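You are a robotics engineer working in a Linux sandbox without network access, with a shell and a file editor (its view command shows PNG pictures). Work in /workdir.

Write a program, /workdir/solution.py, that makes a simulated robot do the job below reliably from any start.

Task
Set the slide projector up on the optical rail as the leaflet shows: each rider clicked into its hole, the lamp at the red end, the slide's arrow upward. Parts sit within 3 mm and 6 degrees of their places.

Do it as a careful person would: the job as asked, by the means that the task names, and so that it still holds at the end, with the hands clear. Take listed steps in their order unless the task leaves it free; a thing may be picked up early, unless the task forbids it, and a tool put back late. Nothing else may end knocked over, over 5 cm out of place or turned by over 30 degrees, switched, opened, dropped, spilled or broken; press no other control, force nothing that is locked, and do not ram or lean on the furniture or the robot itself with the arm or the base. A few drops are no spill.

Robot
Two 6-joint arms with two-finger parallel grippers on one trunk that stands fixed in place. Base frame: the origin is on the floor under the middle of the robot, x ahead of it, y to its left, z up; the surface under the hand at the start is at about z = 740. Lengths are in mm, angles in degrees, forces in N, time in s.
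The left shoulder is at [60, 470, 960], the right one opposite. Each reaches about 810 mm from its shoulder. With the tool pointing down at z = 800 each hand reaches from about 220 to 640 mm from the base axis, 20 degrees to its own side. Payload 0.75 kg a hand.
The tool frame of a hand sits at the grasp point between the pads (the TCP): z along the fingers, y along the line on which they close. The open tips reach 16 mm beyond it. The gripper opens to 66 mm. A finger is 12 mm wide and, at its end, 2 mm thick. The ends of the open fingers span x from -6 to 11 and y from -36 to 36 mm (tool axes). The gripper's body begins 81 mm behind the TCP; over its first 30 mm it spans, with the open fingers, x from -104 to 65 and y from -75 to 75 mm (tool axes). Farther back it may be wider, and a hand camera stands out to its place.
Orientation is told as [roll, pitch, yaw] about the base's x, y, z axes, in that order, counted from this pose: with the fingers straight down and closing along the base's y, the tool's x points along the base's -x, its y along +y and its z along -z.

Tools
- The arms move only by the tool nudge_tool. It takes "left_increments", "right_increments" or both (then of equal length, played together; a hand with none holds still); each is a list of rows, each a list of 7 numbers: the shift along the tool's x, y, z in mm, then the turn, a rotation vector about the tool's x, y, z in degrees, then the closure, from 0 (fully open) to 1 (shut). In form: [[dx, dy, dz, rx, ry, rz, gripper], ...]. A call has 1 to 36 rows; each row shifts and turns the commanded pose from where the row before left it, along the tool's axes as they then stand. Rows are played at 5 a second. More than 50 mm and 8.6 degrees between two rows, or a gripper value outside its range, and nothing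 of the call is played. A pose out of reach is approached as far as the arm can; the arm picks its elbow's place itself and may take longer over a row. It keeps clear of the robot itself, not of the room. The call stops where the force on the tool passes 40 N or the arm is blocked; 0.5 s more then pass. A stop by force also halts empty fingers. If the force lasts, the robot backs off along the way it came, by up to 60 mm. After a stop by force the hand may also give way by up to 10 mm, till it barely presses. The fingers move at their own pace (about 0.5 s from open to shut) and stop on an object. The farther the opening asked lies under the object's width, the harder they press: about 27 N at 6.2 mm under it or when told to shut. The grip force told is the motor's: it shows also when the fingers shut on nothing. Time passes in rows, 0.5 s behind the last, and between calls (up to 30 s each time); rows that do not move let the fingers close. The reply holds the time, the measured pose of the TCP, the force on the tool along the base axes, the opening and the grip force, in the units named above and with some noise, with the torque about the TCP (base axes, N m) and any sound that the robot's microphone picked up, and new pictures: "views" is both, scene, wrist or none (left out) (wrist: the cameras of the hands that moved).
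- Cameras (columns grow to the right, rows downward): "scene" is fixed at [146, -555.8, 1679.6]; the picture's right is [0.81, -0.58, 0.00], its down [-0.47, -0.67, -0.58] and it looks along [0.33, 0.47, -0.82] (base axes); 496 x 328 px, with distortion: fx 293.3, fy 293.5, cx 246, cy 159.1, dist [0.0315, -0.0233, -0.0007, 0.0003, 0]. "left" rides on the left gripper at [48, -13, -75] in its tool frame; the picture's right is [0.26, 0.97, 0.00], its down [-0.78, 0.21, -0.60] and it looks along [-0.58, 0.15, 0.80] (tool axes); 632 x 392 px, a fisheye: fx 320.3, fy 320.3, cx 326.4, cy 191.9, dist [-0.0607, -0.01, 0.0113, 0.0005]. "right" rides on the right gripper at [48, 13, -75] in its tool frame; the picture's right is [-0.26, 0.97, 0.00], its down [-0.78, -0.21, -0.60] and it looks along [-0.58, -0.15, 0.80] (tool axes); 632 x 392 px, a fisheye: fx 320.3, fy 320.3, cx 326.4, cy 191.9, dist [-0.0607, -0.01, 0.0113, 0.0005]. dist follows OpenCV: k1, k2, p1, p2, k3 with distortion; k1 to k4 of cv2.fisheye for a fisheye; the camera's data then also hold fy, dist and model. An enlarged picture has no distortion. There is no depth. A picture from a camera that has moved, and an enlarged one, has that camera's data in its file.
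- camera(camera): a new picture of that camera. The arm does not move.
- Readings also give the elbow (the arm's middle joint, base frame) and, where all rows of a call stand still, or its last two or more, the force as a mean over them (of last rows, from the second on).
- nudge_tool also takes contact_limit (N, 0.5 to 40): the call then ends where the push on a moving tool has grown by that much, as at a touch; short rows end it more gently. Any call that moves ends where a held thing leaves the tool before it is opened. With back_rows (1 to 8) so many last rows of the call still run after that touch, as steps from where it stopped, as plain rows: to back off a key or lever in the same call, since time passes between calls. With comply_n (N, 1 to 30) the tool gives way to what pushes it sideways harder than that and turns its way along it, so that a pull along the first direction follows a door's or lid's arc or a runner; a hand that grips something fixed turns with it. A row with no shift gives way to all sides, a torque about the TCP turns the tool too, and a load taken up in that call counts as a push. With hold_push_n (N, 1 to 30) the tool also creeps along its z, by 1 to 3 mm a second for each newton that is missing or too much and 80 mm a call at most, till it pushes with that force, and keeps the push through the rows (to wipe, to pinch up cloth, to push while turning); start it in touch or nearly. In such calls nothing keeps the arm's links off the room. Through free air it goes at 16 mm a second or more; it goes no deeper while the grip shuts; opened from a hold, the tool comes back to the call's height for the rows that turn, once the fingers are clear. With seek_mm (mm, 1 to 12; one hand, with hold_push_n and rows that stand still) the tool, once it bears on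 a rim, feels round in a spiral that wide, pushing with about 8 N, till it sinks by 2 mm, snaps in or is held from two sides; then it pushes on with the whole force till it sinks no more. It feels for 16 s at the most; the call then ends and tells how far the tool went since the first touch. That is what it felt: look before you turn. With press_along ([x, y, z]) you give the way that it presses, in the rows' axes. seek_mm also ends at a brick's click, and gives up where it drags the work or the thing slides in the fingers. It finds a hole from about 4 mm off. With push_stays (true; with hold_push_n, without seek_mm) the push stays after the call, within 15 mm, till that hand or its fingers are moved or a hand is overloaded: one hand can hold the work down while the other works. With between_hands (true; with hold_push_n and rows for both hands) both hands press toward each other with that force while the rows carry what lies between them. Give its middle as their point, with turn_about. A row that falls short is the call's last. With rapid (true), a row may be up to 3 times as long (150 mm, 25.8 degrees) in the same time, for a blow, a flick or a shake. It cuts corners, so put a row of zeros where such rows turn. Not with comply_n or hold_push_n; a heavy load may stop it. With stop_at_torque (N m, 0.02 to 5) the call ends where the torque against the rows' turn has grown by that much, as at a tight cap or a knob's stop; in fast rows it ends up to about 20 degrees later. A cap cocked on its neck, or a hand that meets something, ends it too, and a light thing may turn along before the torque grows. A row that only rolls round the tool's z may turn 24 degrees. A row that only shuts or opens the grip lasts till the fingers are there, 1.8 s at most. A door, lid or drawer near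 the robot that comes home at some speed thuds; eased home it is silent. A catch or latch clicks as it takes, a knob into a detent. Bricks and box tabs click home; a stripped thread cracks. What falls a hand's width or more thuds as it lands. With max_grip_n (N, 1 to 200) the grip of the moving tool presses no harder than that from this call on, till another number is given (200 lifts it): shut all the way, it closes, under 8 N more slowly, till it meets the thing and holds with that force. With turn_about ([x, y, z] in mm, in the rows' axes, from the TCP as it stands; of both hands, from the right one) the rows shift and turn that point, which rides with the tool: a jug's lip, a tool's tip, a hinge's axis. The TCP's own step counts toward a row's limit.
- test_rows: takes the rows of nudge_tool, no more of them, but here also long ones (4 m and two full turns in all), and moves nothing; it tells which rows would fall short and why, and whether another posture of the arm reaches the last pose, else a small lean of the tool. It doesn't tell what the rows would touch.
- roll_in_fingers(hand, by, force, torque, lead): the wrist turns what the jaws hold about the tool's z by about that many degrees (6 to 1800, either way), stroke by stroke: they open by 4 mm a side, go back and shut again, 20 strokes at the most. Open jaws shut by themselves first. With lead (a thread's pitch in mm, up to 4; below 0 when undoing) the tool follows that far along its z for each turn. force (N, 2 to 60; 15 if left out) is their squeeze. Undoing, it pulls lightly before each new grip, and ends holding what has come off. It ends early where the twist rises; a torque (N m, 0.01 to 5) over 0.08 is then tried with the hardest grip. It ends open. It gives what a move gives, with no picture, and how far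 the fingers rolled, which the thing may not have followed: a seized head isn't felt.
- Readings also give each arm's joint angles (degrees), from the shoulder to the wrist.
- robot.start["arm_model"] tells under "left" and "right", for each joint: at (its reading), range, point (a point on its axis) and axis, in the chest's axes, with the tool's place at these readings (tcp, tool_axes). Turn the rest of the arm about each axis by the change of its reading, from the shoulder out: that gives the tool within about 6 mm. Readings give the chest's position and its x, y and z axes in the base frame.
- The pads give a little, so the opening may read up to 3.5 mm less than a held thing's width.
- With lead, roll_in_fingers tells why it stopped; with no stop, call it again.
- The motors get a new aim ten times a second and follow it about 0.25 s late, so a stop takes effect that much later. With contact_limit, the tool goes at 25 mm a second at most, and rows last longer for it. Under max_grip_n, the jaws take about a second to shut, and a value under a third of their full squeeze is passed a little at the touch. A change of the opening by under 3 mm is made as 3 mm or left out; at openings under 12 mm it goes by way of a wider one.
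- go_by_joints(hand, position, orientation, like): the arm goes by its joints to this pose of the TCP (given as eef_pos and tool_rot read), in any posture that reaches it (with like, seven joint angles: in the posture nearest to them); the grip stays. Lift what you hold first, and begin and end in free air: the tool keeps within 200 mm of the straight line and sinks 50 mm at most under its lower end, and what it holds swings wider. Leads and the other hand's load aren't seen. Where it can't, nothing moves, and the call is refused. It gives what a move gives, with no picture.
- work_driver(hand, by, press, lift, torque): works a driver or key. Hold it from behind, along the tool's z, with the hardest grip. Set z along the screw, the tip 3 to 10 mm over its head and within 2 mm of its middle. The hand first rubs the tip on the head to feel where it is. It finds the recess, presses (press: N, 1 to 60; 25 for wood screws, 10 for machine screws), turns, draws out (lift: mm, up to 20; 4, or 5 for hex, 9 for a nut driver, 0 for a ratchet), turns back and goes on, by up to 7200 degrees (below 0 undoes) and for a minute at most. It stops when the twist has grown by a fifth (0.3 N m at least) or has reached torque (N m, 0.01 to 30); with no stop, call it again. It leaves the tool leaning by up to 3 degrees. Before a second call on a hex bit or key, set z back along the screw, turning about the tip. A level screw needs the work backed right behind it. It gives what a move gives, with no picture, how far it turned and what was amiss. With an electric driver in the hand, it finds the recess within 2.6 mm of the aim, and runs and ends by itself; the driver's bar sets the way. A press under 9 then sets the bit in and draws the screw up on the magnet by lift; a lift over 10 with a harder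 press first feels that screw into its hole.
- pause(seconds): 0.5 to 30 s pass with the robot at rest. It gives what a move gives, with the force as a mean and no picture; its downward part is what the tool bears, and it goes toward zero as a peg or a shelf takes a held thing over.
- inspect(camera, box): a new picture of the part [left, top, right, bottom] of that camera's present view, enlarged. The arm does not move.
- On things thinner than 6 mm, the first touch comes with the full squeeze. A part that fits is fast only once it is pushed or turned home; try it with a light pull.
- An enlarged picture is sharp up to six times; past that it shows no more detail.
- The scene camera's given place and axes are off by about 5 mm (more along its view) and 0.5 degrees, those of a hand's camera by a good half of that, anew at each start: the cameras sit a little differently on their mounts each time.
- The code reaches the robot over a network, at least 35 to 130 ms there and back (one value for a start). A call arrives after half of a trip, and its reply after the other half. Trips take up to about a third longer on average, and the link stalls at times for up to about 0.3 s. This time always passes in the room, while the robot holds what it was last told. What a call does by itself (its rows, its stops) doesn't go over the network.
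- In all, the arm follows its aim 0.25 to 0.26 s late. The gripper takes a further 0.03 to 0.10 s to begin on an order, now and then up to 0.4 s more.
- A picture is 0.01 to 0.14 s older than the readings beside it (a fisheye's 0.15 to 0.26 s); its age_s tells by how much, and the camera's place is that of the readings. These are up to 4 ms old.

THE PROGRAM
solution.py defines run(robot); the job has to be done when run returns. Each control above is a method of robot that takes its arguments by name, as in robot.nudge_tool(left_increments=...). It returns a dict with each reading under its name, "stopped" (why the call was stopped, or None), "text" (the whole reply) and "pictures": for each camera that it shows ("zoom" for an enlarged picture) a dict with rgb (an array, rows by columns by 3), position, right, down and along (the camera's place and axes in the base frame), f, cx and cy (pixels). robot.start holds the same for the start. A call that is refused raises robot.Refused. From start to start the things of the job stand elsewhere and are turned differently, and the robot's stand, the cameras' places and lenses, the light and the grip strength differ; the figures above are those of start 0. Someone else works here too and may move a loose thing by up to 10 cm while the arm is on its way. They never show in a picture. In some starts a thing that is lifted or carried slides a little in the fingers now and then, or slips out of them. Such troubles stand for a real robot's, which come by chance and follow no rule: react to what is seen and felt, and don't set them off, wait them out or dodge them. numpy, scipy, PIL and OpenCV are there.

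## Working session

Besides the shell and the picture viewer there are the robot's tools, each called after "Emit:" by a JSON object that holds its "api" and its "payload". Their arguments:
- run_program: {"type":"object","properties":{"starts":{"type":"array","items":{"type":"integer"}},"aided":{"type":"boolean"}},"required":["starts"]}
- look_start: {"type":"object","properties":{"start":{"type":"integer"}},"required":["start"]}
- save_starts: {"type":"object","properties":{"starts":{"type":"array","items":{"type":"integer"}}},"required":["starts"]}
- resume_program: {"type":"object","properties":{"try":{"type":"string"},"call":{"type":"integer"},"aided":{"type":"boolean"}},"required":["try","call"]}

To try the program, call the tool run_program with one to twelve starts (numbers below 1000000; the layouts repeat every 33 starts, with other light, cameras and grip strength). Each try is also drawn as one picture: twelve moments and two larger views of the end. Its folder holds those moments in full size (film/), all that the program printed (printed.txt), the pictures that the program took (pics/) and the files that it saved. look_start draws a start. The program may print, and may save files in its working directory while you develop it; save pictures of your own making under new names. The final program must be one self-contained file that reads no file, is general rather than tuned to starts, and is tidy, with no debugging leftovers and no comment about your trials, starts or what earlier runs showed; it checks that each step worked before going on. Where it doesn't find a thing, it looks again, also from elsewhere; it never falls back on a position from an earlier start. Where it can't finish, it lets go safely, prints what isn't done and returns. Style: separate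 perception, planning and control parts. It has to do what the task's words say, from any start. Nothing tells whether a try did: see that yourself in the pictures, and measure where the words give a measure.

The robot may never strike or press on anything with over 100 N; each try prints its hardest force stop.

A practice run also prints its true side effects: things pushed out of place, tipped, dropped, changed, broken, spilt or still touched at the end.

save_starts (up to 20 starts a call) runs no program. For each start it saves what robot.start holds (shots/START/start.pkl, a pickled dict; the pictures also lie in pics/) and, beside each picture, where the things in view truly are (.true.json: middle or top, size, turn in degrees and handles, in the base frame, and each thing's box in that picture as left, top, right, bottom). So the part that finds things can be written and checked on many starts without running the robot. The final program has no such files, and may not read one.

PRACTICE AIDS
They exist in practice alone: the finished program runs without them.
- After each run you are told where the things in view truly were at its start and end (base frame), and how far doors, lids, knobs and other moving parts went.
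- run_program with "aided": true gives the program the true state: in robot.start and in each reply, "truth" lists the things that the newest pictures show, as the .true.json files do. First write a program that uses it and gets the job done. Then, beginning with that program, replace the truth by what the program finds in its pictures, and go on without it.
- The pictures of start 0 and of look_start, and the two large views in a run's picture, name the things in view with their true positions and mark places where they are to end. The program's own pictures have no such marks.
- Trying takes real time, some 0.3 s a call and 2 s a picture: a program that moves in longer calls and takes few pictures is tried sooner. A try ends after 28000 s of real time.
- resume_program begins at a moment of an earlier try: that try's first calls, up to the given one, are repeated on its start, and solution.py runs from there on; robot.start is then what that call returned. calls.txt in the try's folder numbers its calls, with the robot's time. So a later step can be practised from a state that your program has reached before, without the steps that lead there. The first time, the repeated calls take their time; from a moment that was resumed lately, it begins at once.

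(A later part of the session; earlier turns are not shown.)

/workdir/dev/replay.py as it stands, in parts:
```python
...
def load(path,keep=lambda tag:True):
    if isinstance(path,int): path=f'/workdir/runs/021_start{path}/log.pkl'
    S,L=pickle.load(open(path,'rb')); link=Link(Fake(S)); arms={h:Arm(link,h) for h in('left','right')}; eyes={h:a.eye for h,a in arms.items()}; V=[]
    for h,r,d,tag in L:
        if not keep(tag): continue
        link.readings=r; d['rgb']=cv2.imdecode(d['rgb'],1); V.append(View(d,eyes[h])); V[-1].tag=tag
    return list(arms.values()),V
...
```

```bash
cd /workdir; ls src; cat dev/t65.py; grep -n "def find_load" -A130 src/35_find.py
```

```text
00_head.py
05_kin.py
10_shape.py
12_kit.py
15_gripper.py
20_picture.py
25_eye.py
30_ground.py
35_find.py
40_scene.py
50_plan.py
55_haul.py
60_arm.py
70_scout.py
80_hand.py
90_job.py
import pickle,numpy as np,itertools
np.set_printoptions(precision=1,suppress=True,linewidth=220)
C=pickle.load(open('contests.pkl','rb')); L=lambda v:np.linalg.norm(v,axis=-1)
def old(c):
    slid,sw=L(c['steps'][:,:3]),L(c['steps'][:,3:]); d=np.where((slid>3)|(sw>10),np.minimum(.03+.003*sw,.13),.13); d[0]=0; return np.argmax(c['b']-d)
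def new(c):
    s=c['steps']; slid,sw,ck=L(s[:,:3]),L(s[:,3:]),L(s[:,[3,5]]); d=np.where((slid>3)|(sw>10),np.minimum(.03+.003*sw,.13),.13); d[0]=0; return np.argmax(c['b']-d-np.minimum(.04*ck,.1))
for (run,g),G in itertools.groupby(C,key=lambda c:(c['run'],c['grip'])):
    G=list(G)
    if any(old(c) or new(c) for c in G) or G[0]['kind']=='screen' and G[0]['homes'] and abs(G[0]['homes'][-1][2])>2.5:
        print(run,G[0]['kind'],[(h[0],h[1][0],float(h[2])) for h in G[0]['homes']])
        for c in G:
            if old(c) or new(c):
                for i in sorted({0,old(c),new(c)}): print('    ',c['n'],i,'O'*int(i==old(c))+'N'*int(i==new(c)) or '-','%.2f'%c['b'][i],int(c['E'][i,1]),c['E'][i,2],c['steps'][i])
69:def find_load(view, kind, expected, pads, width, others):
70-    """The belief in a held part, and its pose. It may have slid down between the pads or swung about them."""
71-    down, found = -pads[2, :3] * [1, 0, 1], []
72-    for pivots in ((0,), (-18, 18), (-40, 40)):
73-        deviations = [3, 2, 3, 3, 8, 3] if found else [2, 1.5, min(2, width / 6), 2, 3, 2]
74-        for pivot, slide in itertools.product(pivots, (0, 6, 12)):
75-            held = spin(y=pivot) @ shift(*slide * down) @ inverse(pads) @ expected
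76-            fit = view.match(kind.shape, pads @ held, spread_at(held, deviations), others)
77-            slid, swung = length(step_between(pads, fit.frame @ inverse(expected) @ pads).reshape(2, 3))
78-            doubt = min(0.03 + 0.003 * swung, 0.13) if slid > 3 or swung > 10 else 0.13
79-            found.append((belief(view, kind, fit, others) - doubt * bool(found), fit.frame))
80-        if max(score for score, _ in found) > LIKELY:
81-            break
82-    return max(found, key=lambda entry: entry[0])
83-
84-
85-def heed_arrow(view, kind, frame):
86-    """A part's pose; for a slide whose arrow shows, turned by quarters so that its z axis follows it."""
87-    facing = unit(apply(inverse(frame), view.camera[:3, 3]) - kind.shape.middle)[0]
88-    if kind is not SLIDE or abs(facing) < 0.22:
89-        return frame
90-    marks = [(np.sign(facing), y, z) for y, z in ((-4.5, 29), (4.5, 29), (0, 33), (0, 19))]
91-    shades = np.array([view.colours_at(apply(frame @ quarter, marks))[0][:, 0].mean() for quarter in QUARTERS])
92-    return frame @ QUARTERS[shades.argmin()] if np.sum(shades < shades.min() + 0.2) == 1 else frame
93-
94-
95-def recognise(view, kind, place, floor, others=()):
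96-    """Finds a part that lies near this place in any attitude. Gives the belief in it and its pose."""
97-    shape, camera = kind.shape, view.camera
98-    back, distance = inverse(camera), length(place - camera[:3, 3])
99-    small = view.shrunk(1.3 * distance)
100-    tries = [lay(shape, turn(EZ * yaw) @ face_down(side), place, floor)
101-             for side in (-EZ, EZ, -EX, EY, EX, -EY)[:6 if len(kind.twins) == 1 else 4] for yaw in range(0, 360, 10)]
102-    nods = [np.zeros(3), 5 * EZ, -5 * EZ] + [turn(EZ * way) @ (11 * EX) for way in range(0, 360, 60)]
103-    for reach, keep in ((0.6 * shape.radius + 10, 16), (6, 8), (6, 6)):
104-        found = []
105-        for _, tried, slide in search_shape(small, shape, back @ tries, np.degrees(reach / distance), keep=4 * keep):
106-            frame, ray = camera @ tried, camera[:3, :3] @ slide @ apply(tried, shape.middle)
107-            middle = camera[:3, 3] + ray * (apply(frame, shape.middle)[2] - camera[2, 3]) / ray[2]
108-            if all(angle_apart(rival, frame @ twin) > 7 for rival, _ in found for twin in kind.twins):
109-                found.append((frame, middle))
110-        tries = [lay(shape, turn(nod) @ frame[:3, :3], middle, floor) for frame, middle in found[:keep] for nod in nods]
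111-    fits = []
112-    for frame in tries[::len(nods)]:
113-        frame, wobble = max((frame @ twin for twin in kind.twins), key=lambda twin: twin[2, 2]), 8
114-        if fixtures(kind, frame):
115-            frame, wobble = lay(shape, swing(frame[:3, 2], EZ) @ frame[:3, :3], apply(frame, shape.middle), floor), 2
116-        hiding = [(other, back @ other_frame) for other, other_frame in [*others, *fixtures(kind, frame)]]
117-        fit = fit_shape([view], shape, back @ frame, [8, 8, 8, wobble, wobble, 8], hiding, reach=5)
118-        fit.frame = camera @ fit.frame
119-        fits.append((belief(view, kind, fit, others), fit.frame))
120-    return max(fits, key=lambda entry: entry[0])
121-
122-
123-def is_possible(shape, frame, floor, others):
124-    """Whether a shape at this pose keeps out of the floor and of other things."""
125-    skin = apply(frame, shape.skin[0][::3])
126-    return skin[:, 2].min() > floor - 9 and all((other.distance(apply(inverse(other_frame), skin)) < -3).mean() < 0.06
127-                                                for other, other_frame in others)
128-
129-
130-def turned_like(frame, model):
131-    """The pose or its half turn, whichever points the same way as the model."""
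132-    return max((frame @ half for half in HALF_TURNS), key=lambda turned: turned[:3, 0] @ model[:3, 0])
133-
134-
135-def find_rail(view, shape, guesses, wobble):
136-    """The best fit of the rail, bare or with parts on it, near these poses.
137-
138-    The camera may be turned by wobble degrees.
139-    """
140-    fits = []
141-    for guess in guesses:
142-        spread = np.diag(np.square([8, 8, 1, 0.1, 0.1, 3])) + spread_at(
143-            inverse(view.camera) @ guess, wobble * np.array([1.5, 1.5, 4, 1, 1, 1]))
144-        fits.append(view.match(shape, guess, spread))
145-    return max(fits, key=lambda fit: fit.support * fit.count / (fit.count + 30)
146-               + 0.3 * colour_share(view, RAIL, fit.frame, [(shape, fit.frame)]))
147-
148-
149-def shows_rail(view, shape, fit):
150-    """Whether the rail's own edges bear out a fit of the rail, bare or with parts on it."""
151-    if shape is RAIL_SHAPE:
152-        return fit.support > LIKELY and fit.count > 90
153-    bare = view.match(RAIL_SHAPE, fit.frame, [1, 1, 1, 0.4, 0.4, 0.4], [(shape, fit.frame)])
154-    return fit.support > 0.42 and bare.support > LIKELY and bare.count > 60
```

```bash
cd /workdir; sed -n 1,68p src/35_find.py; cat dev/t64.py; cat dev/t62.py; grep -n "find_load" src/*.py
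```

```text
FAINT, PLAUSIBLE, LIKELY, CERTAIN = 0.36, 0.48, 0.62, 0.74


def propose(views, kind, ground, taken, near=None):
    """Places that show a patch of the part's colour and size, the likeliest first."""
    clear = ground.top & (ground.strange == 0)
    boxes = np.vstack([apply(frame, shape.corners) for shape, frame in taken])
    free, backdrop = clear_of(boxes) > 10, np.where(depth_in(clear) > 6, 1, 0.15)
    width = kind.shape.radius / 3.2 / GROUND.cell
    heights, scores = ground.table + np.array([15, 12 + 0.55 * kind.shape.high[:, 2].max()]), []
    for height in heights:
        points, votes, weights = GROUND.points(height), 0, 0.05
        for view in views:
            colours, seen = view.colours_at(points)
            eye = view.camera[:3, 3]
            seen &= clear_of(eye + (boxes - eye) * (eye[2] - height) / np.maximum(eye[2] - boxes[..., 2:], 40)) > 8
            rays = unit(eye - points)
            telling = GROUND.at(backdrop, points - rays * (height - ground.table) / rays[..., 2:])
            weight = seen * rays[..., 2] ** 4 * np.sqrt(telling)
            votes += weight * np.sqrt(telling) * likeness(colours, kind.colour) * (1 - likeness(colours, "table"))
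            weights += weight
        evidence = votes / weights * free
        scores.append(cv2.GaussianBlur(evidence, (0, 0), width) - 1.2 * cv2.GaussianBlur(evidence, (0, 0), 3 * width))
    best = np.max(scores, axis=0) * free * (depth_in(~clear) < 50)
    if near is not None:
        best *= 2 / (1 + (length(GROUND.places - near[:2]) / 115) ** 6)
    elif kind.fixture:
        best *= 1 + 1.5 * (depth_in(ground.boards == 0) < 20)
    while best.max() > 0.02:
        cell = np.unravel_index(best.argmax(), best.shape)
        yield np.array([*GROUND.places[cell], heights[np.argmax([score[cell] for score in scores])]])
        best[length(GROUND.places - GROUND.places[cell]) < 1.1 * kind.shape.radius] = 0


def lay(shape, rotation, place, floor):
    """The pose of a shape that is turned so, with its middle over the place, resting on the floor."""
    frame = pose(rotation, np.r_[place[:2], 0] - rotation @ shape.middle)
    return shift(z=floor - apply(frame, shape.corners)[..., 2].min()) @ frame


def face_down(side):
    """A rotation that turns this side of a part downward."""
    return turn(180 * EX) if side[2] > 0.5 else swing(side, -EZ)


def fixtures(kind, frame):
    """The wooden socket or stand that a part is in, if it stands upright on a board."""
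    upright = max((frame @ twin for twin in kind.twins), key=lambda twin: twin[2, 2])
    stands = kind.fixture and upright[2, 2] > 0.98 and upright[2, 3] < Calibration.TABLE + 20
    return [(kind.fixture, upright)] if stands else []


def colour_share(view, kind, frame, others=()):
    """How much of the part's surface in view has the colour that it should have."""
    points, names = kind.shape.skin
    points = apply(frame, points[names == kind.colour])
    colours, seen = view.colours_at(points)
    for shape, shape_frame in [(kind.shape, frame), *others]:
        back = inverse(shape_frame)
        seen &= ~shape.hides(apply(back, view.camera[:3, 3]), apply(back, points))
    return likeness(colours[seen], kind.colour).sum() / (seen.sum() + 1)


def belief(view, kind, fit, others=()):
    """How well edges and colour bear out a fit, from 0 to 1."""
    return fit.support * fit.count / (fit.count + 5) * min(1, 0.4 + 2.5 * colour_share(view, kind, fit.frame, others))


"""all find_load contests from logs -> contests.pkl"""
from rp import *
import collections
vec=lambda s:np.array([float(v) for v in s.split()])
out=[]
for f in sorted(glob.glob('../runs/0[34]*/dbg.txt')):
    d=f[:-8]
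    if not os.path.exists(d+'/log.pkl'): continue
    try: S,log=pickle.load(open(d+'/log.pkl','rb'))
    except Exception: continue
    kin={h:Kinematics(S['arm_model'][h],np.array(S['chest position'])) for h in('left','right')}
    G=collections.defaultdict(list); homes=[]; grips=[]
    for l in open(f):
        m=re.search(r'match #(\d+) (.*?) sup (\S+) n (\d+) col (\S+) \[(.*)\]',l)
        if m: G[int(m[1]),m[2]].append((float(m[3]),int(m[4]),float(m[5])))
        m=re.search(r'^\[ *(\d+).*home (True|False) \[(.*?)\]',l)
        if m: homes.append((int(m[1]),m[2],vec(m[3])[2]))
        m=re.search(r'^\[ *(\d+).*gripped',l)
        if m: grips.append(int(m[1]))
    M=collections.defaultdict(list); V={e[1]:e for e in log if e[0]=='view'}
    for e in log:
        if e[0]=='match' and isinstance(e[2],str): M[e[1],e[2]].append(e)
    for (n,k),E in G.items():
        if len(E) not in (3,9,15) or n<100: continue
        _,_,h,r,_,o,_=V[n]
        if r[h+'_grip_width']>64: continue
        P=pose(Rotation.from_euler('xyz',r[h+'_tool_rot'],degrees=True).as_matrix()@DOWN,r[h+'_eef_pos']); pads=kin[h].forward(kin[h].solve(P)+o)@shift(*PAD)
        exp=M[n,k][0][3]; g=max([x for x in grips if x<=n],default=0); g2=min([x for x in grips if x>n],default=1e9)
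        out.append(dict(run=d.split('/')[2],n=n,kind=k,grip=g,homes=[x for x in homes if g<x[0]<g2],E=np.array(E),b=np.array([s*c/(c+5)*min(1,.4+2.5*col) for s,c,col in E]),steps=np.array([step_between(pads,e[6]@inverse(exp)@pads) for e in M[n,k]])))
pickle.dump(out,open('contests.pkl','wb')); print(len(out))
from rp import *
R=Run('047_start302'); a=R.arms['right']; D='keep/040_start302'
m=R.matches(479)[0]
v=plain_view(R,D,422,'right',20); f=v.match(SCREEN.shape,m.fit,[6,6,6,2,2,2.5],m.others); print(f.support,step_between(m.fit,f.frame))
R.view(490); m=R.matches(490)[0]; grasp=inverse(m.frame)@a.pose; g0=grasp.copy()
ims=[]
orig=View.match
def spy(s,shape,frame,spread,others=()):
    r=orig(s,shape,frame,spread,others); print('     sup %.2f n %d bel %.2f'%(r.support,r.count,belief(s,SCREEN,r,others)),step_between(a.pose@inverse(g0),r.frame)); return r
View.match=spy
for n in (432,435,437,443,0,515,517,519,527):
    if n==0: grasp=g0.copy(); continue
    v=plain_view(R,D,n,'right',2.9)
    score,frame=find_load(v,SCREEN,a.pose@inverse(grasp),a.pose@shift(*PAD),4,[])
    grasp=inverse(frame)@a.pose
    print(n,'%.2f'%score,step_between(a.pose@inverse(g0),frame),'foot z',frame[2,3].round(1))
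    im=overlay(v,[(SCREEN.shape,frame,[])],1); ims.append(cv2.resize(im,(500,500)) if im.shape[0]==im.shape[1] else None)
ims=[i for i in ims if i is not None]
cv2.imwrite('../tmp/a.png',np.vstack([np.hstack(ims[:3]),np.hstack(ims[3:6])]))
src/35_find.py:69:def find_load(view, kind, expected, pads, width, others):
src/80_hand.py:82:        score, frame = find_load(view, part.kind, expected, pads, hold.width, others)
```

```bash
cd /workdir; cat src/80_hand.py
```

```text
class Handler:
    """Picks parts up and puts them down, steering by the camera of the same hand."""

    def __init__(self, mover):
        self.mover, self.scene = mover, mover.scene

    def sight(self, arm, part, *spreads):
        """Measures a part's pose from close by, trying each spread in turn."""
        scene = self.scene
        view = arm.eye.glance() if part is scene.rail else arm.eye.study(part.corners, 15)
        others = scene.neighbours(part.middle, part) + part.stands
        for deviations in spreads:
            fit = view.match(part.kind.shape, part.frame, deviations, others)
            if fit.support > LIKELY if part is scene.rail else belief(view, part.kind, fit, others) > PLAUSIBLE:
                frame = heed_arrow(view, part.kind, fit.frame)
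                step, part.frame = step_between(part.frame, frame), frame
                if length(step[:3]) > 18 or length(step[3:]) > 10:
                    raise Trouble(f"the {part.kind.name} has shifted")
                return
        scene.lose(part)
        raise Trouble(f"the {part.kind.name} is not where it was")

    def grip(self, hold):
        """Goes to a part and closes the fingers on it."""
        arm, part = hold.arm, hold.part
        part.failed_holds.append(hold)
        self.mover.move(arm, part.frame @ hold.grasp @ shift(z=-STAND_OFF - 10), opening_for(hold.width))
        self.sight(arm, part, [6, 6, 6, 2, 2, 2.5], [14, 14, 14, 8, 8, 8])
        arm.travel([part.frame @ hold.grasp @ shift(z=-STAND_OFF + 5)], 12, rest=1)
        tight = opening_for(hold.width) - hold.width < 12
        if tight:
            self.sight(arm, part, [1.5, 1.5, 1.5, 1, 1, 1])
        for back in (30, 22, 14, 7, 0, 0, 0) if tight else (27, 14, 5, 0, 0, 0):
            target = apply(part.frame @ hold.grasp, PAD - back * EZ)
            arm.inch(PAD, target, (1, 1, 0.7))
            if back == 0 and (length(apply(arm.pose, PAD) - target) < 2 or arm.touches):
                break
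        hold.grasp = inverse(part.frame) @ arm.pose
        arm.set_fingers(0)
        if not -4 < arm.opening - hold.width < 2.5 or arm.opening < 1.2:
            self.release(arm, hold.width)
            raise Trouble(f"the fingers did not close right on the {part.kind.name}")
        part.failed_holds.pop()

    def pick(self, hold):
        arm, part = hold.arm, hold.part
        self.grip(hold)
        self.scene.empty_stands += part.stands
        rise = part.kind.entry + 8 if part.seat else 26
        self.mover.hold, part.seat = hold, None
        self.shift_load(apply(arm.pose, self.tip), np.linspace(0, rise, 4)[1:], rest=1)
        self.weigh_up(arm.eye.study(self.load_corners(), 8))

    @property
    def tip(self):
        """The middle of the held part's foot, in the tool frame."""
        hold = self.mover.hold
        return (inverse(hold.grasp) @ hold.foot)[:3, 3]

    def height_over(self, point):
        return apply(self.mover.hold.arm.pose, self.tip)[2] - point[2]

    def load_corners(self):
        hold = self.mover.hold
        hold.part.frame = hold.arm.pose @ inverse(hold.grasp)
        return hold.part.corners

    def shift_load(self, base, heights, rest=0):
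        """Takes the held part's foot to these heights over a point, one after the other."""
        for index, height in enumerate(heights, 1):
            self.mover.hold.arm.inch(self.tip, base + height * EZ, rest=rest * (index == len(heights)))

    def has_load(self):
        hold = self.mover.hold
        return hold is not None and hold.arm.opening > max(hold.width - 5, 1.2)

    def weigh_up(self, view):
        """Measures how the held part sits in the fingers."""
        hold = self.mover.hold
        arm, part, others = hold.arm, hold.part, self.scene.neighbours(hold.part.middle, hold.part)
        expected, pads = arm.pose @ inverse(hold.grasp), arm.pose @ shift(*PAD)
        score, frame = find_load(view, part.kind, expected, pads, hold.width, others)
        if score < PLAUSIBLE or not self.has_load():
            raise Trouble(f"the {part.kind.name} does not sit in the fingers as it should")
        part.frame, hold.grasp = frame, inverse(frame) @ arm.pose

    def release(self, arm, width):
        self.mover.hold = None
        arm.set_fingers(opening_for(width))
        self.back_off(arm)

    @staticmethod
    def back_off(arm):
        arm.travel([arm.within_reach(arm.pose @ shift(z=-back)) for back in (15, 30, STAND_OFF + 10)], 16, rest=1)

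    def set_down(self, frame):
        hold = self.mover.hold
        self.mover.move(hold.arm, shift(z=30) @ frame @ hold.grasp)
        self.weigh_up(hold.arm.eye.study(self.load_corners(), 8))
        hold.arm.travel([shift(z=18) @ frame @ hold.grasp], 12)
        self.lower(apply(frame, hold.part.kind.shape.corners)[..., 2].min())

    def lower(self, floor):
        """Lets the held part straight down to this height and lets go of it."""
        hold = self.mover.hold
        drop = self.load_corners()[:, 2].min() - floor
        base = apply(hold.arm.pose, self.tip) - drop * EZ
        for height in (min(drop, 10), 3, -2, -2, -2):
            self.shift_load(base, [height])
            if hold.arm.touches or self.height_over(base) < 0.5:
                break
        self.load_corners()
        self.release(hold.arm, hold.width)

    def haul(self, hold, frames):
        """Carries the rail along these poses, just clear of the table."""
        arm, rail = hold.arm, hold.part
        planned = rail.frame
        self.grip(hold)
        grasps = [blend(inverse(planned) @ arm.pose, hold.grasp, share) for share in np.linspace(0, 1, len(frames))]
        try:
            arm.travel([shift(z=15) @ frame @ grasp for frame, grasp in zip(frames, grasps)], 14)
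            for height in (6, -1):
                if not arm.touches:
                    arm.inch(PAD, np.r_[apply(arm.pose, PAD)[:2], apply(frames[-1] @ hold.grasp, PAD)[2] + height])
            arm.lean(0, PAD)
        finally:
            self.scene.place_rail(arm.pose @ inverse(hold.grasp))
            self.scene.lose(rail)
            self.release(arm, hold.width)


class Fitter(Handler):
    """Seats parts on the rail."""

    PROBES = 6

    def find_seat(self, view, seat, part, expected=None):
        """Measures a seat's pose with a part over it.

        The whole assembly is fitted; then, as pegs have some play, also the part that bears a slot alone.
        """
        scene, host = self.scene, self.scene.host(seat)
        deviations = [5, 5, 1.5, 0.4, 0.4, 1.5] if expected is None else [1.5, 1.5, 1, 0.4, 0.4, 0.6]
        fit = view.match(scene.assembly(seat.frame, scene.mounted(part)), scene.rail.frame @ seat.frame
                         if expected is None else expected, deviations, [(part.kind.shape, part.frame)])
        if fit.count < 25 and expected is None:
            raise Trouble(f"the place of the {seat.name} is hidden")
        if fit.count > 25 and fit.support < (0.45 if expected is None else FAINT):
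            scene.lose(scene.rail)
            raise Trouble("the rail is not where it was")
        scene.place_rail(fit.frame @ inverse(seat.frame))
        if host.kind in (LAMP, HOLDER):
            fit = view.match(scene.assembly(seat.frame, [host]), fit.frame, [1.2, 1.2, 1, 1, 1.5, 0.8],
                             scene.neighbours(fit.frame[:3, 3], host))
            if fit.count > 25 and fit.support < FAINT:
                scene.lose(scene.rail)
                raise Trouble(f"the {host.kind.name} is not where it was")
        return fit.frame

    def line_up(self, seat, expected=None):
        """Measures the held part and its seat in one picture. Gives the seat's pose."""
        hold = self.mover.hold
        corners, eye = self.load_corners(), hold.arm.eye
        view = eye.glance() if expected is None else eye.study([*corners, expected[:3, 3] - 20 * EZ], 20)
        self.weigh_up(view)
        return self.find_seat(view, seat, hold.part, expected)

    def offer(self, goal, entry, slope):
        """Lowers the held part, steering all the way, till it is in the seat's mouth or bears on something.

        Gives the spot at which its foot came down.
        """
        arm, gap, drag = self.mover.hold.arm, self.height_over(goal) - entry, 1.5
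        for _ in range(8):
            gap = 2.5 + 0.55 * (gap - 2.5)
            self.shift_load(goal + max(gap - 5, 0) * (slope - EZ), [entry + gap])
            spot = apply(arm.pose, self.tip)
            gap, drag = min(gap, spot[2] - goal[2] - entry), np.clip(arm.push, drag, 4)
            if arm.push > 7 and self.height_over(goal) > entry + 8:
                return spot
            if gap < 1 or gap < 7 and arm.touches or gap < 5 and length((spot - goal)[:2]) < 0.7:
                break
        for _ in range(4):
            self.shift_load(goal, [max(self.height_over(goal) - 4.5, entry - 5.5)])
            if not arm.touches:
                spot = apply(arm.pose, self.tip)
            if self.height_over(goal) < entry - 4 or arm.push > drag + 4:
                break
        for force in (9, 12):
            if entry - 4.5 < self.height_over(goal) < entry - 0.7:
                arm.lean(force, self.tip)
        return spot

    def has_entered(self, goal, home):
        """Whether the held part is in its seat's mouth, rather than on the rim, beside it or swung aside."""
        arm, part = self.mover.hold.arm, self.mover.hold.part
        if self.height_over(goal) > part.kind.entry - 2.5 or length((apply(arm.pose, self.tip) - goal)[:2]) > 7:
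            return False
        if part.kind is RIDER:
            return True
        self.weigh_up(arm.eye.study(self.load_corners(), 8))
        return angle_apart(home, part.frame) < 10

    @staticmethod
    def bear_down(arm, point, most, spot=None):
        """Pushes down with up to this force, till something clicks or gives no more. Tells how far it gave.

        Given a spot, the push also draws a little toward it.
        """
        heights, shortfall = [], 0
        for share in (0.45, 0.75, 1, 1, 1, 1):
            way = -EZ if spot is None else np.r_[np.clip((spot - apply(arm.pose, point))[:2] / 25, -0.2, 0.2), -1]
            arm.lean(share * most + shortfall, point, way)
            heights.append(apply(arm.pose, point)[2])
            missing = share * most - arm.push
            if arm.heard_click:
                arm.lean(share * most + shortfall, point, way)
            if arm.heard_click or (len(heights) > 2 and missing < 3 and heights[-2] - heights[-1] < 0.3):
                break
            if len(heights) > 1 and heights[-2] - heights[-1] < 1:
                shortfall += np.clip(0.6 * missing, -4, 5)
        arm.lean(2, point)
        return heights[0] - apply(arm.pose, point)[2]

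    def push_home(self, goal):
        """Slides the held part down its seat. Tells whether it is in so far that it must not be pulled out again."""
        arm, part = self.mover.hold.arm, self.mover.hold.part
        if part.kind is RIDER:
            give = 0 if arm.heard_click else self.bear_down(arm, self.tip, 29)
            return arm.heard_click or give > 1 or self.height_over(goal) < 6
        for _ in range(7):
            self.shift_load(goal, [max(self.height_over(goal) - 7, -1)])
            if self.height_over(goal) < 1 or arm.push > 8:
                break
        for force in (8, 10) if part.kind is FILTER else (8, 10, 12, 14):
            if force == 8 or self.height_over(goal) > 1.5:
                arm.lean(force, self.tip)
        arm.lean(2, self.tip)
        return self.height_over(goal) < part.kind.entry - 7

    def hover(self, stop, place):
        """Holds the part still and square over its seat. Gives the seat's pose, measured anew."""
        hold = self.mover.hold
        for height in (HOVER + 3, HOVER):
            above = shift(z=hold.part.kind.entry) @ place @ shift(*height * stop.seat.slope)
            hold.arm.travel([above @ stop.twist @ hold.grasp], 10, rest=1)
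            place = self.line_up(stop.seat, place)
            if angle_apart(place @ stop.twist, hold.part.frame) < 1.6:
                break
        return place

    def insert(self, stop):
        """Puts the held part into a seat, probing round its mouth if need be, and lets go of it."""
        scene, hold, seat, twist = self.scene, self.mover.hold, stop.seat, stop.twist
        arm, part, entry = hold.arm, hold.part, hold.part.kind.entry
        hold.foot, misses = inverse(twist), []
        self.mover.move(arm, shift(z=entry + HOVER + 16) @ stop.frame @ hold.grasp)
        place = self.line_up(seat)
        for _ in range(self.PROBES):
            place, arm.heard_click = self.hover(stop, place), False
            goal = apply(place, (*next_probe(misses), 0))
            x, y, _ = apply(inverse(place), self.offer(goal, entry, scene.rail.frame[:3, :3] @ seat.slope))
            entered = self.has_entered(goal, place @ twist)
            if entered and self.push_home(goal):
                break
            misses.append((x, y) if part.kind is not RIDER else (x, np.nan) if entered else (np.nan, y))
            self.shift_load(apply(arm.pose, self.tip), [12, HOVER + 14])
        else:
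            raise Trouble(f"the {seat.name} did not go in")
        if self.height_over(goal) < -5 and not arm.heard_click:
            scene.lose(scene.rail)
            raise Trouble(f"nothing held the {seat.name} up")
        part.seat, part.twist, part.gap, part.presses = seat, twist, self.height_over(goal), 0
        scene.settle(part)
        self.release(arm, hold.width)
        self.confirm(arm, part)

    def press(self, hold):
        """Presses a part home with the fingertips on its crown, harder each time. One that leans is drawn upright."""
        scene, arm, part = self.scene, hold.arm, hold.part
        tip = apply(inverse(part.twist @ hold.grasp), hold.pinch.point)
        part.presses += 1
        self.mover.move(arm, shift(z=50) @ part.frame @ hold.grasp)
        view = arm.eye.study(np.vstack([piece.corners for piece in scene.column(part.seat.station)]), 15)
        fit, offset = find_column(view, scene, part.seat)
        if fit.support < PLAUSIBLE:
            scene.lose(scene.rail)
            raise Trouble(f"the {part.seat.name} is not where it was")
        crown = apply(offset @ part.frame @ hold.grasp, tip)
        arm.set_fingers(hold.width)
        arm.heard_click = False
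        for gap in (32, 18, 8, 3, -1):
            arm.inch(tip, crown + gap * EZ)
        overhang = (fit.frame[:3, 2] - EZ) * (crown[2] - fit.frame[2, 3])
        force = {RIDER: 28, FILTER: 8}.get(part.kind, 24 if part.leans else 16) + 4 * part.presses
        self.bear_down(arm, tip, min(force, 34), crown - overhang - np.clip(overhang, -2, 2))
        self.back_off(arm)
        arm.set_fingers(FULL_OPENING)
        self.confirm(arm, part)

    def confirm(self, arm, part):
        """Checks by its click or in a picture that a part is in its seat, how far down, and if a rider is level."""
        scene, seat, twist = self.scene, part.seat, part.twist
        if part.kind is RIDER and arm.heard_click:
            part.clicked, part.gap = True, 0
        view = arm.eye.study([*part.corners, apply(scene.rail.frame @ seat.frame, -20 * EZ)], 30)
        place, gap = self.find_seat(view, seat, part), max(part.gap, 0)
        others = [(scene.assembly(seat.frame, scene.mounted(part)), place)]
        fit = view.match(part.kind.shape, shift(z=gap / 2) @ place @ twist,
                         spread_at(twist, [1, 1, 3 + gap / 4, 2, 2, 2]), others)
        if not part.clicked and belief(view, part.kind, fit, others) > PLAUSIBLE:
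            scene.put(part, scene.rail.frame @ seat.frame @ inverse(place) @ heed_arrow(view, part.kind, fit.frame))
        elif not part.clicked:
            scene.lose(part)
        if part.seat is not seat:
            raise Trouble(f"the {seat.name} is not in its seat")
        part.up = fit.frame[:3, 2] if part.kind is RIDER else EZ
```

```bash
cd /workdir/dev; cat > t66.py <<'E'
import pickle,numpy as np,itertools,sys
np.set_printoptions(precision=1,suppress=True,linewidth=220)
C=pickle.load(open('contests.pkl','rb')); L=lambda v:np.linalg.norm(v,axis=-1)
def old(c):
    slid,sw=L(c['steps'][:,:3]),L(c['steps'][:,3:]); d=np.where((slid>3)|(sw>10),np.minimum(.03+.003*sw,.13),.13); d[0]=0; return np.argmax(c['b']-d),(c['b']-d).max()
def new(c,k=0.4):
    slid,sw=L(c['steps'][:,:3]),L(c['steps'][:,3:]); d=np.where((slid>3)|(sw>10),np.minimum(.03+.003*sw,.13),.13)
    n=c['E'][:,1]; lost=np.clip(1-n/max(n[0],1),0,1)
    d=np.minimum(d+k*lost,.13); d[0]=0
    return np.argmax(c['b']-d),(c['b']-d).max()
k=float(sys.argv[1])
for (run,g),G in itertools.groupby(C,key=lambda c:(c['run'],c['grip'])):
    G=list(G)
    if any(old(c)[0] or new(c,k)[0] for c in G):
        print(run,G[0]['kind'],[(h[0],h[1][0],float(h[2])) for h in G[0]['homes']])
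        for c in G:
            o,n=old(c)[0],new(c,k)[0]
            if o or n:
                for i in sorted({0,o,n}): print('    ',c['n'],i,'O'*int(i==o)+'N'*int(i==n) or '-','%.2f'%c['b'][i],int(c['E'][i,1]),c['E'][i,2],c['steps'][i])
E
python3 t66.py 0.6
```

```text
030_start246 red lens [(682, 'T', -0.4)]
     666 0 - 0.68 39 0.87 [ 0.3 -0.2  0.  -0.2  0.3  0.4]
     666 1 ON 0.80 42 0.84 [-0.2 -0.9  4.8 -0.6  1.3  0.6]
030_start247 screen [(486, 'F', 14.5), (505, 'F', 15.1), (525, 'F', 15.8), (544, 'F', 16.5), (561, 'T', 0.1)]
     469 0 N 0.71 62 0.82 [-0.4  0.3 -0.4  0.  -0.2 -0.3]
     469 1 O 0.75 49 0.77 [ 0.7  1.3  5.6  2.  -1.7 -1.4]
030_start248 rider [(290, 'T', 0.3)]
     273 0 - 0.47 67 0.65 [ 2.9  0.6  6.5 -1.   3.8 -0.4]
     273 4 ON 0.63 69 0.67 [ 0.2  1.1 10.8 -1.2 -1.3 -0.2]
030_start248 holder [(417, 'T', -0.8)]
     402 0 - 0.59 132 0.82 [ 2.2 -0.2  4.1  3.2  3.5  1.1]
     402 1 ON 0.79 126 0.86 [ 2.  -0.2 12.1 -0.5 -0.3  0. ]
030_start249 screen [(500, 'T', 3.8)]
     483 0 N 0.60 65 0.89 [ 0.3 -0.3  0.1  0.   0.   0.3]
     483 6 O 0.67 60 0.89 [ 0.8  1.2 -4.4  1.8 -1.1  0.1]
034_start252 screen [(648, 'T', 0.8)]
     634 0 - 0.72 49 0.9 [ 0.8  0.7 -0.1  0.9 -2.3 -0.5]
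     634 1 ON 0.80 49 0.92 [ 1.8 -0.2  5.9  0.2 -0.4  0.1]
034_start253 lamp [(324, 'T', -0.5)]
     310 0 N 0.71 92 0.38 [ 0.1 -0.4 -0.1  0.1  0.4  0.6]
     310 2 O 0.75 86 0.33 [-5.1 -2.1  5.4 -0.4  0.3 -0.5]
034_start255 rider [(222, 'T', -1.0)]
     206 0 - 0.65 66 0.41 [ 1.   0.2 -1.2 -0.5  1.   0.8]
     206 1 ON 0.78 67 0.36 [-0.4 -0.  -0.4  0.8 -2.7  0.7]
034_start261 rider []
     131 0 N 0.76 68 0.67 [ 1.3 -0.5  8.9  3.7  5.5 -0.4]
     131 1 O 0.83 59 0.67 [ 1.3 -0.5  9.   3.7  5.5 -0.4]
035_start251 screen [(515, 'T', 0.7)]
     499 0 - 0.69 42 0.9 [ 0.4  0.  -0.1 -0.1 -0.2  0.5]
     499 2 ON 0.77 52 0.94 [ 1.  -1.6 11.7 -1.2  1.3  0.2]
035_start261 lamp []
     390 0 - 0.41 178 0.47 [0.1 0.2 5.4 0.7 2.5 0.7]
     390 2 ON 0.76 182 0.52 [ 0.6  0.   7.  -0.1 -4.  -0.2]
036_start273 screen [(474, 'T', -0.1)]
     459 0 - 0.59 28 0.93 [ 0.9  0.6 -0.1  0.7  0.1  0.6]
     459 1 ON 0.72 38 0.96 [ 0.7 -0.1  6.   0.1 -0.8  0.1]
036_start274 slide [(637, 'T', -1.2)]
     587 0 - 0.68 11 0.33 [ 0.  0.  0. -0. -0.  0.]
     587 2 ON 0.72 22 0.24 [-1.5  0.   3.7 -0.1  1.2  0. ]
     589 0 - 0.46 10 0.13 [ 0.2 -0.   0.1  0.1 -0.1 -0.3]
     589 1 ON 0.62 22 0.2 [-1.1  0.   2.9  0.2  0.5 -0.3]
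036_start275 screen [(563, 'T', 1.5)]
     546 0 - 0.68 34 0.89 [1.3 1.  0.2 1.  0.3 0. ]
     546 1 ON 0.78 41 0.85 [ 0.7 -0.   6.   0.3 -0.5 -0. ]
039_start290 screen [(503, 'T', -2.3)]
     489 0 N 0.62 51 0.87 [ 0.1 -0.3 -0.4  0.2  0.   0.5]
     489 2 O 0.67 46 0.83 [ 1.2 -0.2 11.9  1.5 -0.9 -0.6]
039_start290 yellow filter [(539, 'T', 0.5)]
     533 0 - 0.57 47 0.9 [ 2.1  0.1  5.4  0.  -0.3 -0. ]
     533 2 ON 0.63 50 0.92 [ 1.  -0.   7.1  1.7 -2.4  0.7]
041_start299 rider [(290, 'T', -2.7)]
     275 0 - 0.38 66 0.49 [ 2.3  0.1 -1.1 -1.8  3.7 -0.2]
     275 2 ON 0.77 68 0.63 [ 5.6  0.4 15.  -0.4 -0.3  0.2]
041_start299 lamp [(389, 'T', -0.2)]
     369 0 - 0.58 94 0.47 [ 0.2  1.8 -1.1 -1.8  0.8 -0.5]
     369 1 ON 0.73 108 0.55 [ 0.   1.6 -0.1  0.6 -0.1  0.4]
041_start299 screen [(531, 'T', 3.6)]
     513 0 - 0.61 67 0.86 [-0.1 -0.  -0.4 -0.   0.2  0.5]
     513 4 N 0.70 65 0.84 [ 0.1  0.6 -3.7  0.5 -0.1  0.6]
     513 6 O 0.70 61 0.84 [ 0.1  0.7 -4.4  0.7 -0.2  0.6]
041_start299 yellow filter [(600, 'T', 1.8)]
     595 0 - 0.50 45 0.82 [ 0.2 -0.1 -0.3 -0.5 -0.3  0.3]
     595 1 ON 0.53 46 0.83 [2.1 0.1 6.6 0.6 0.1 0.4]
```

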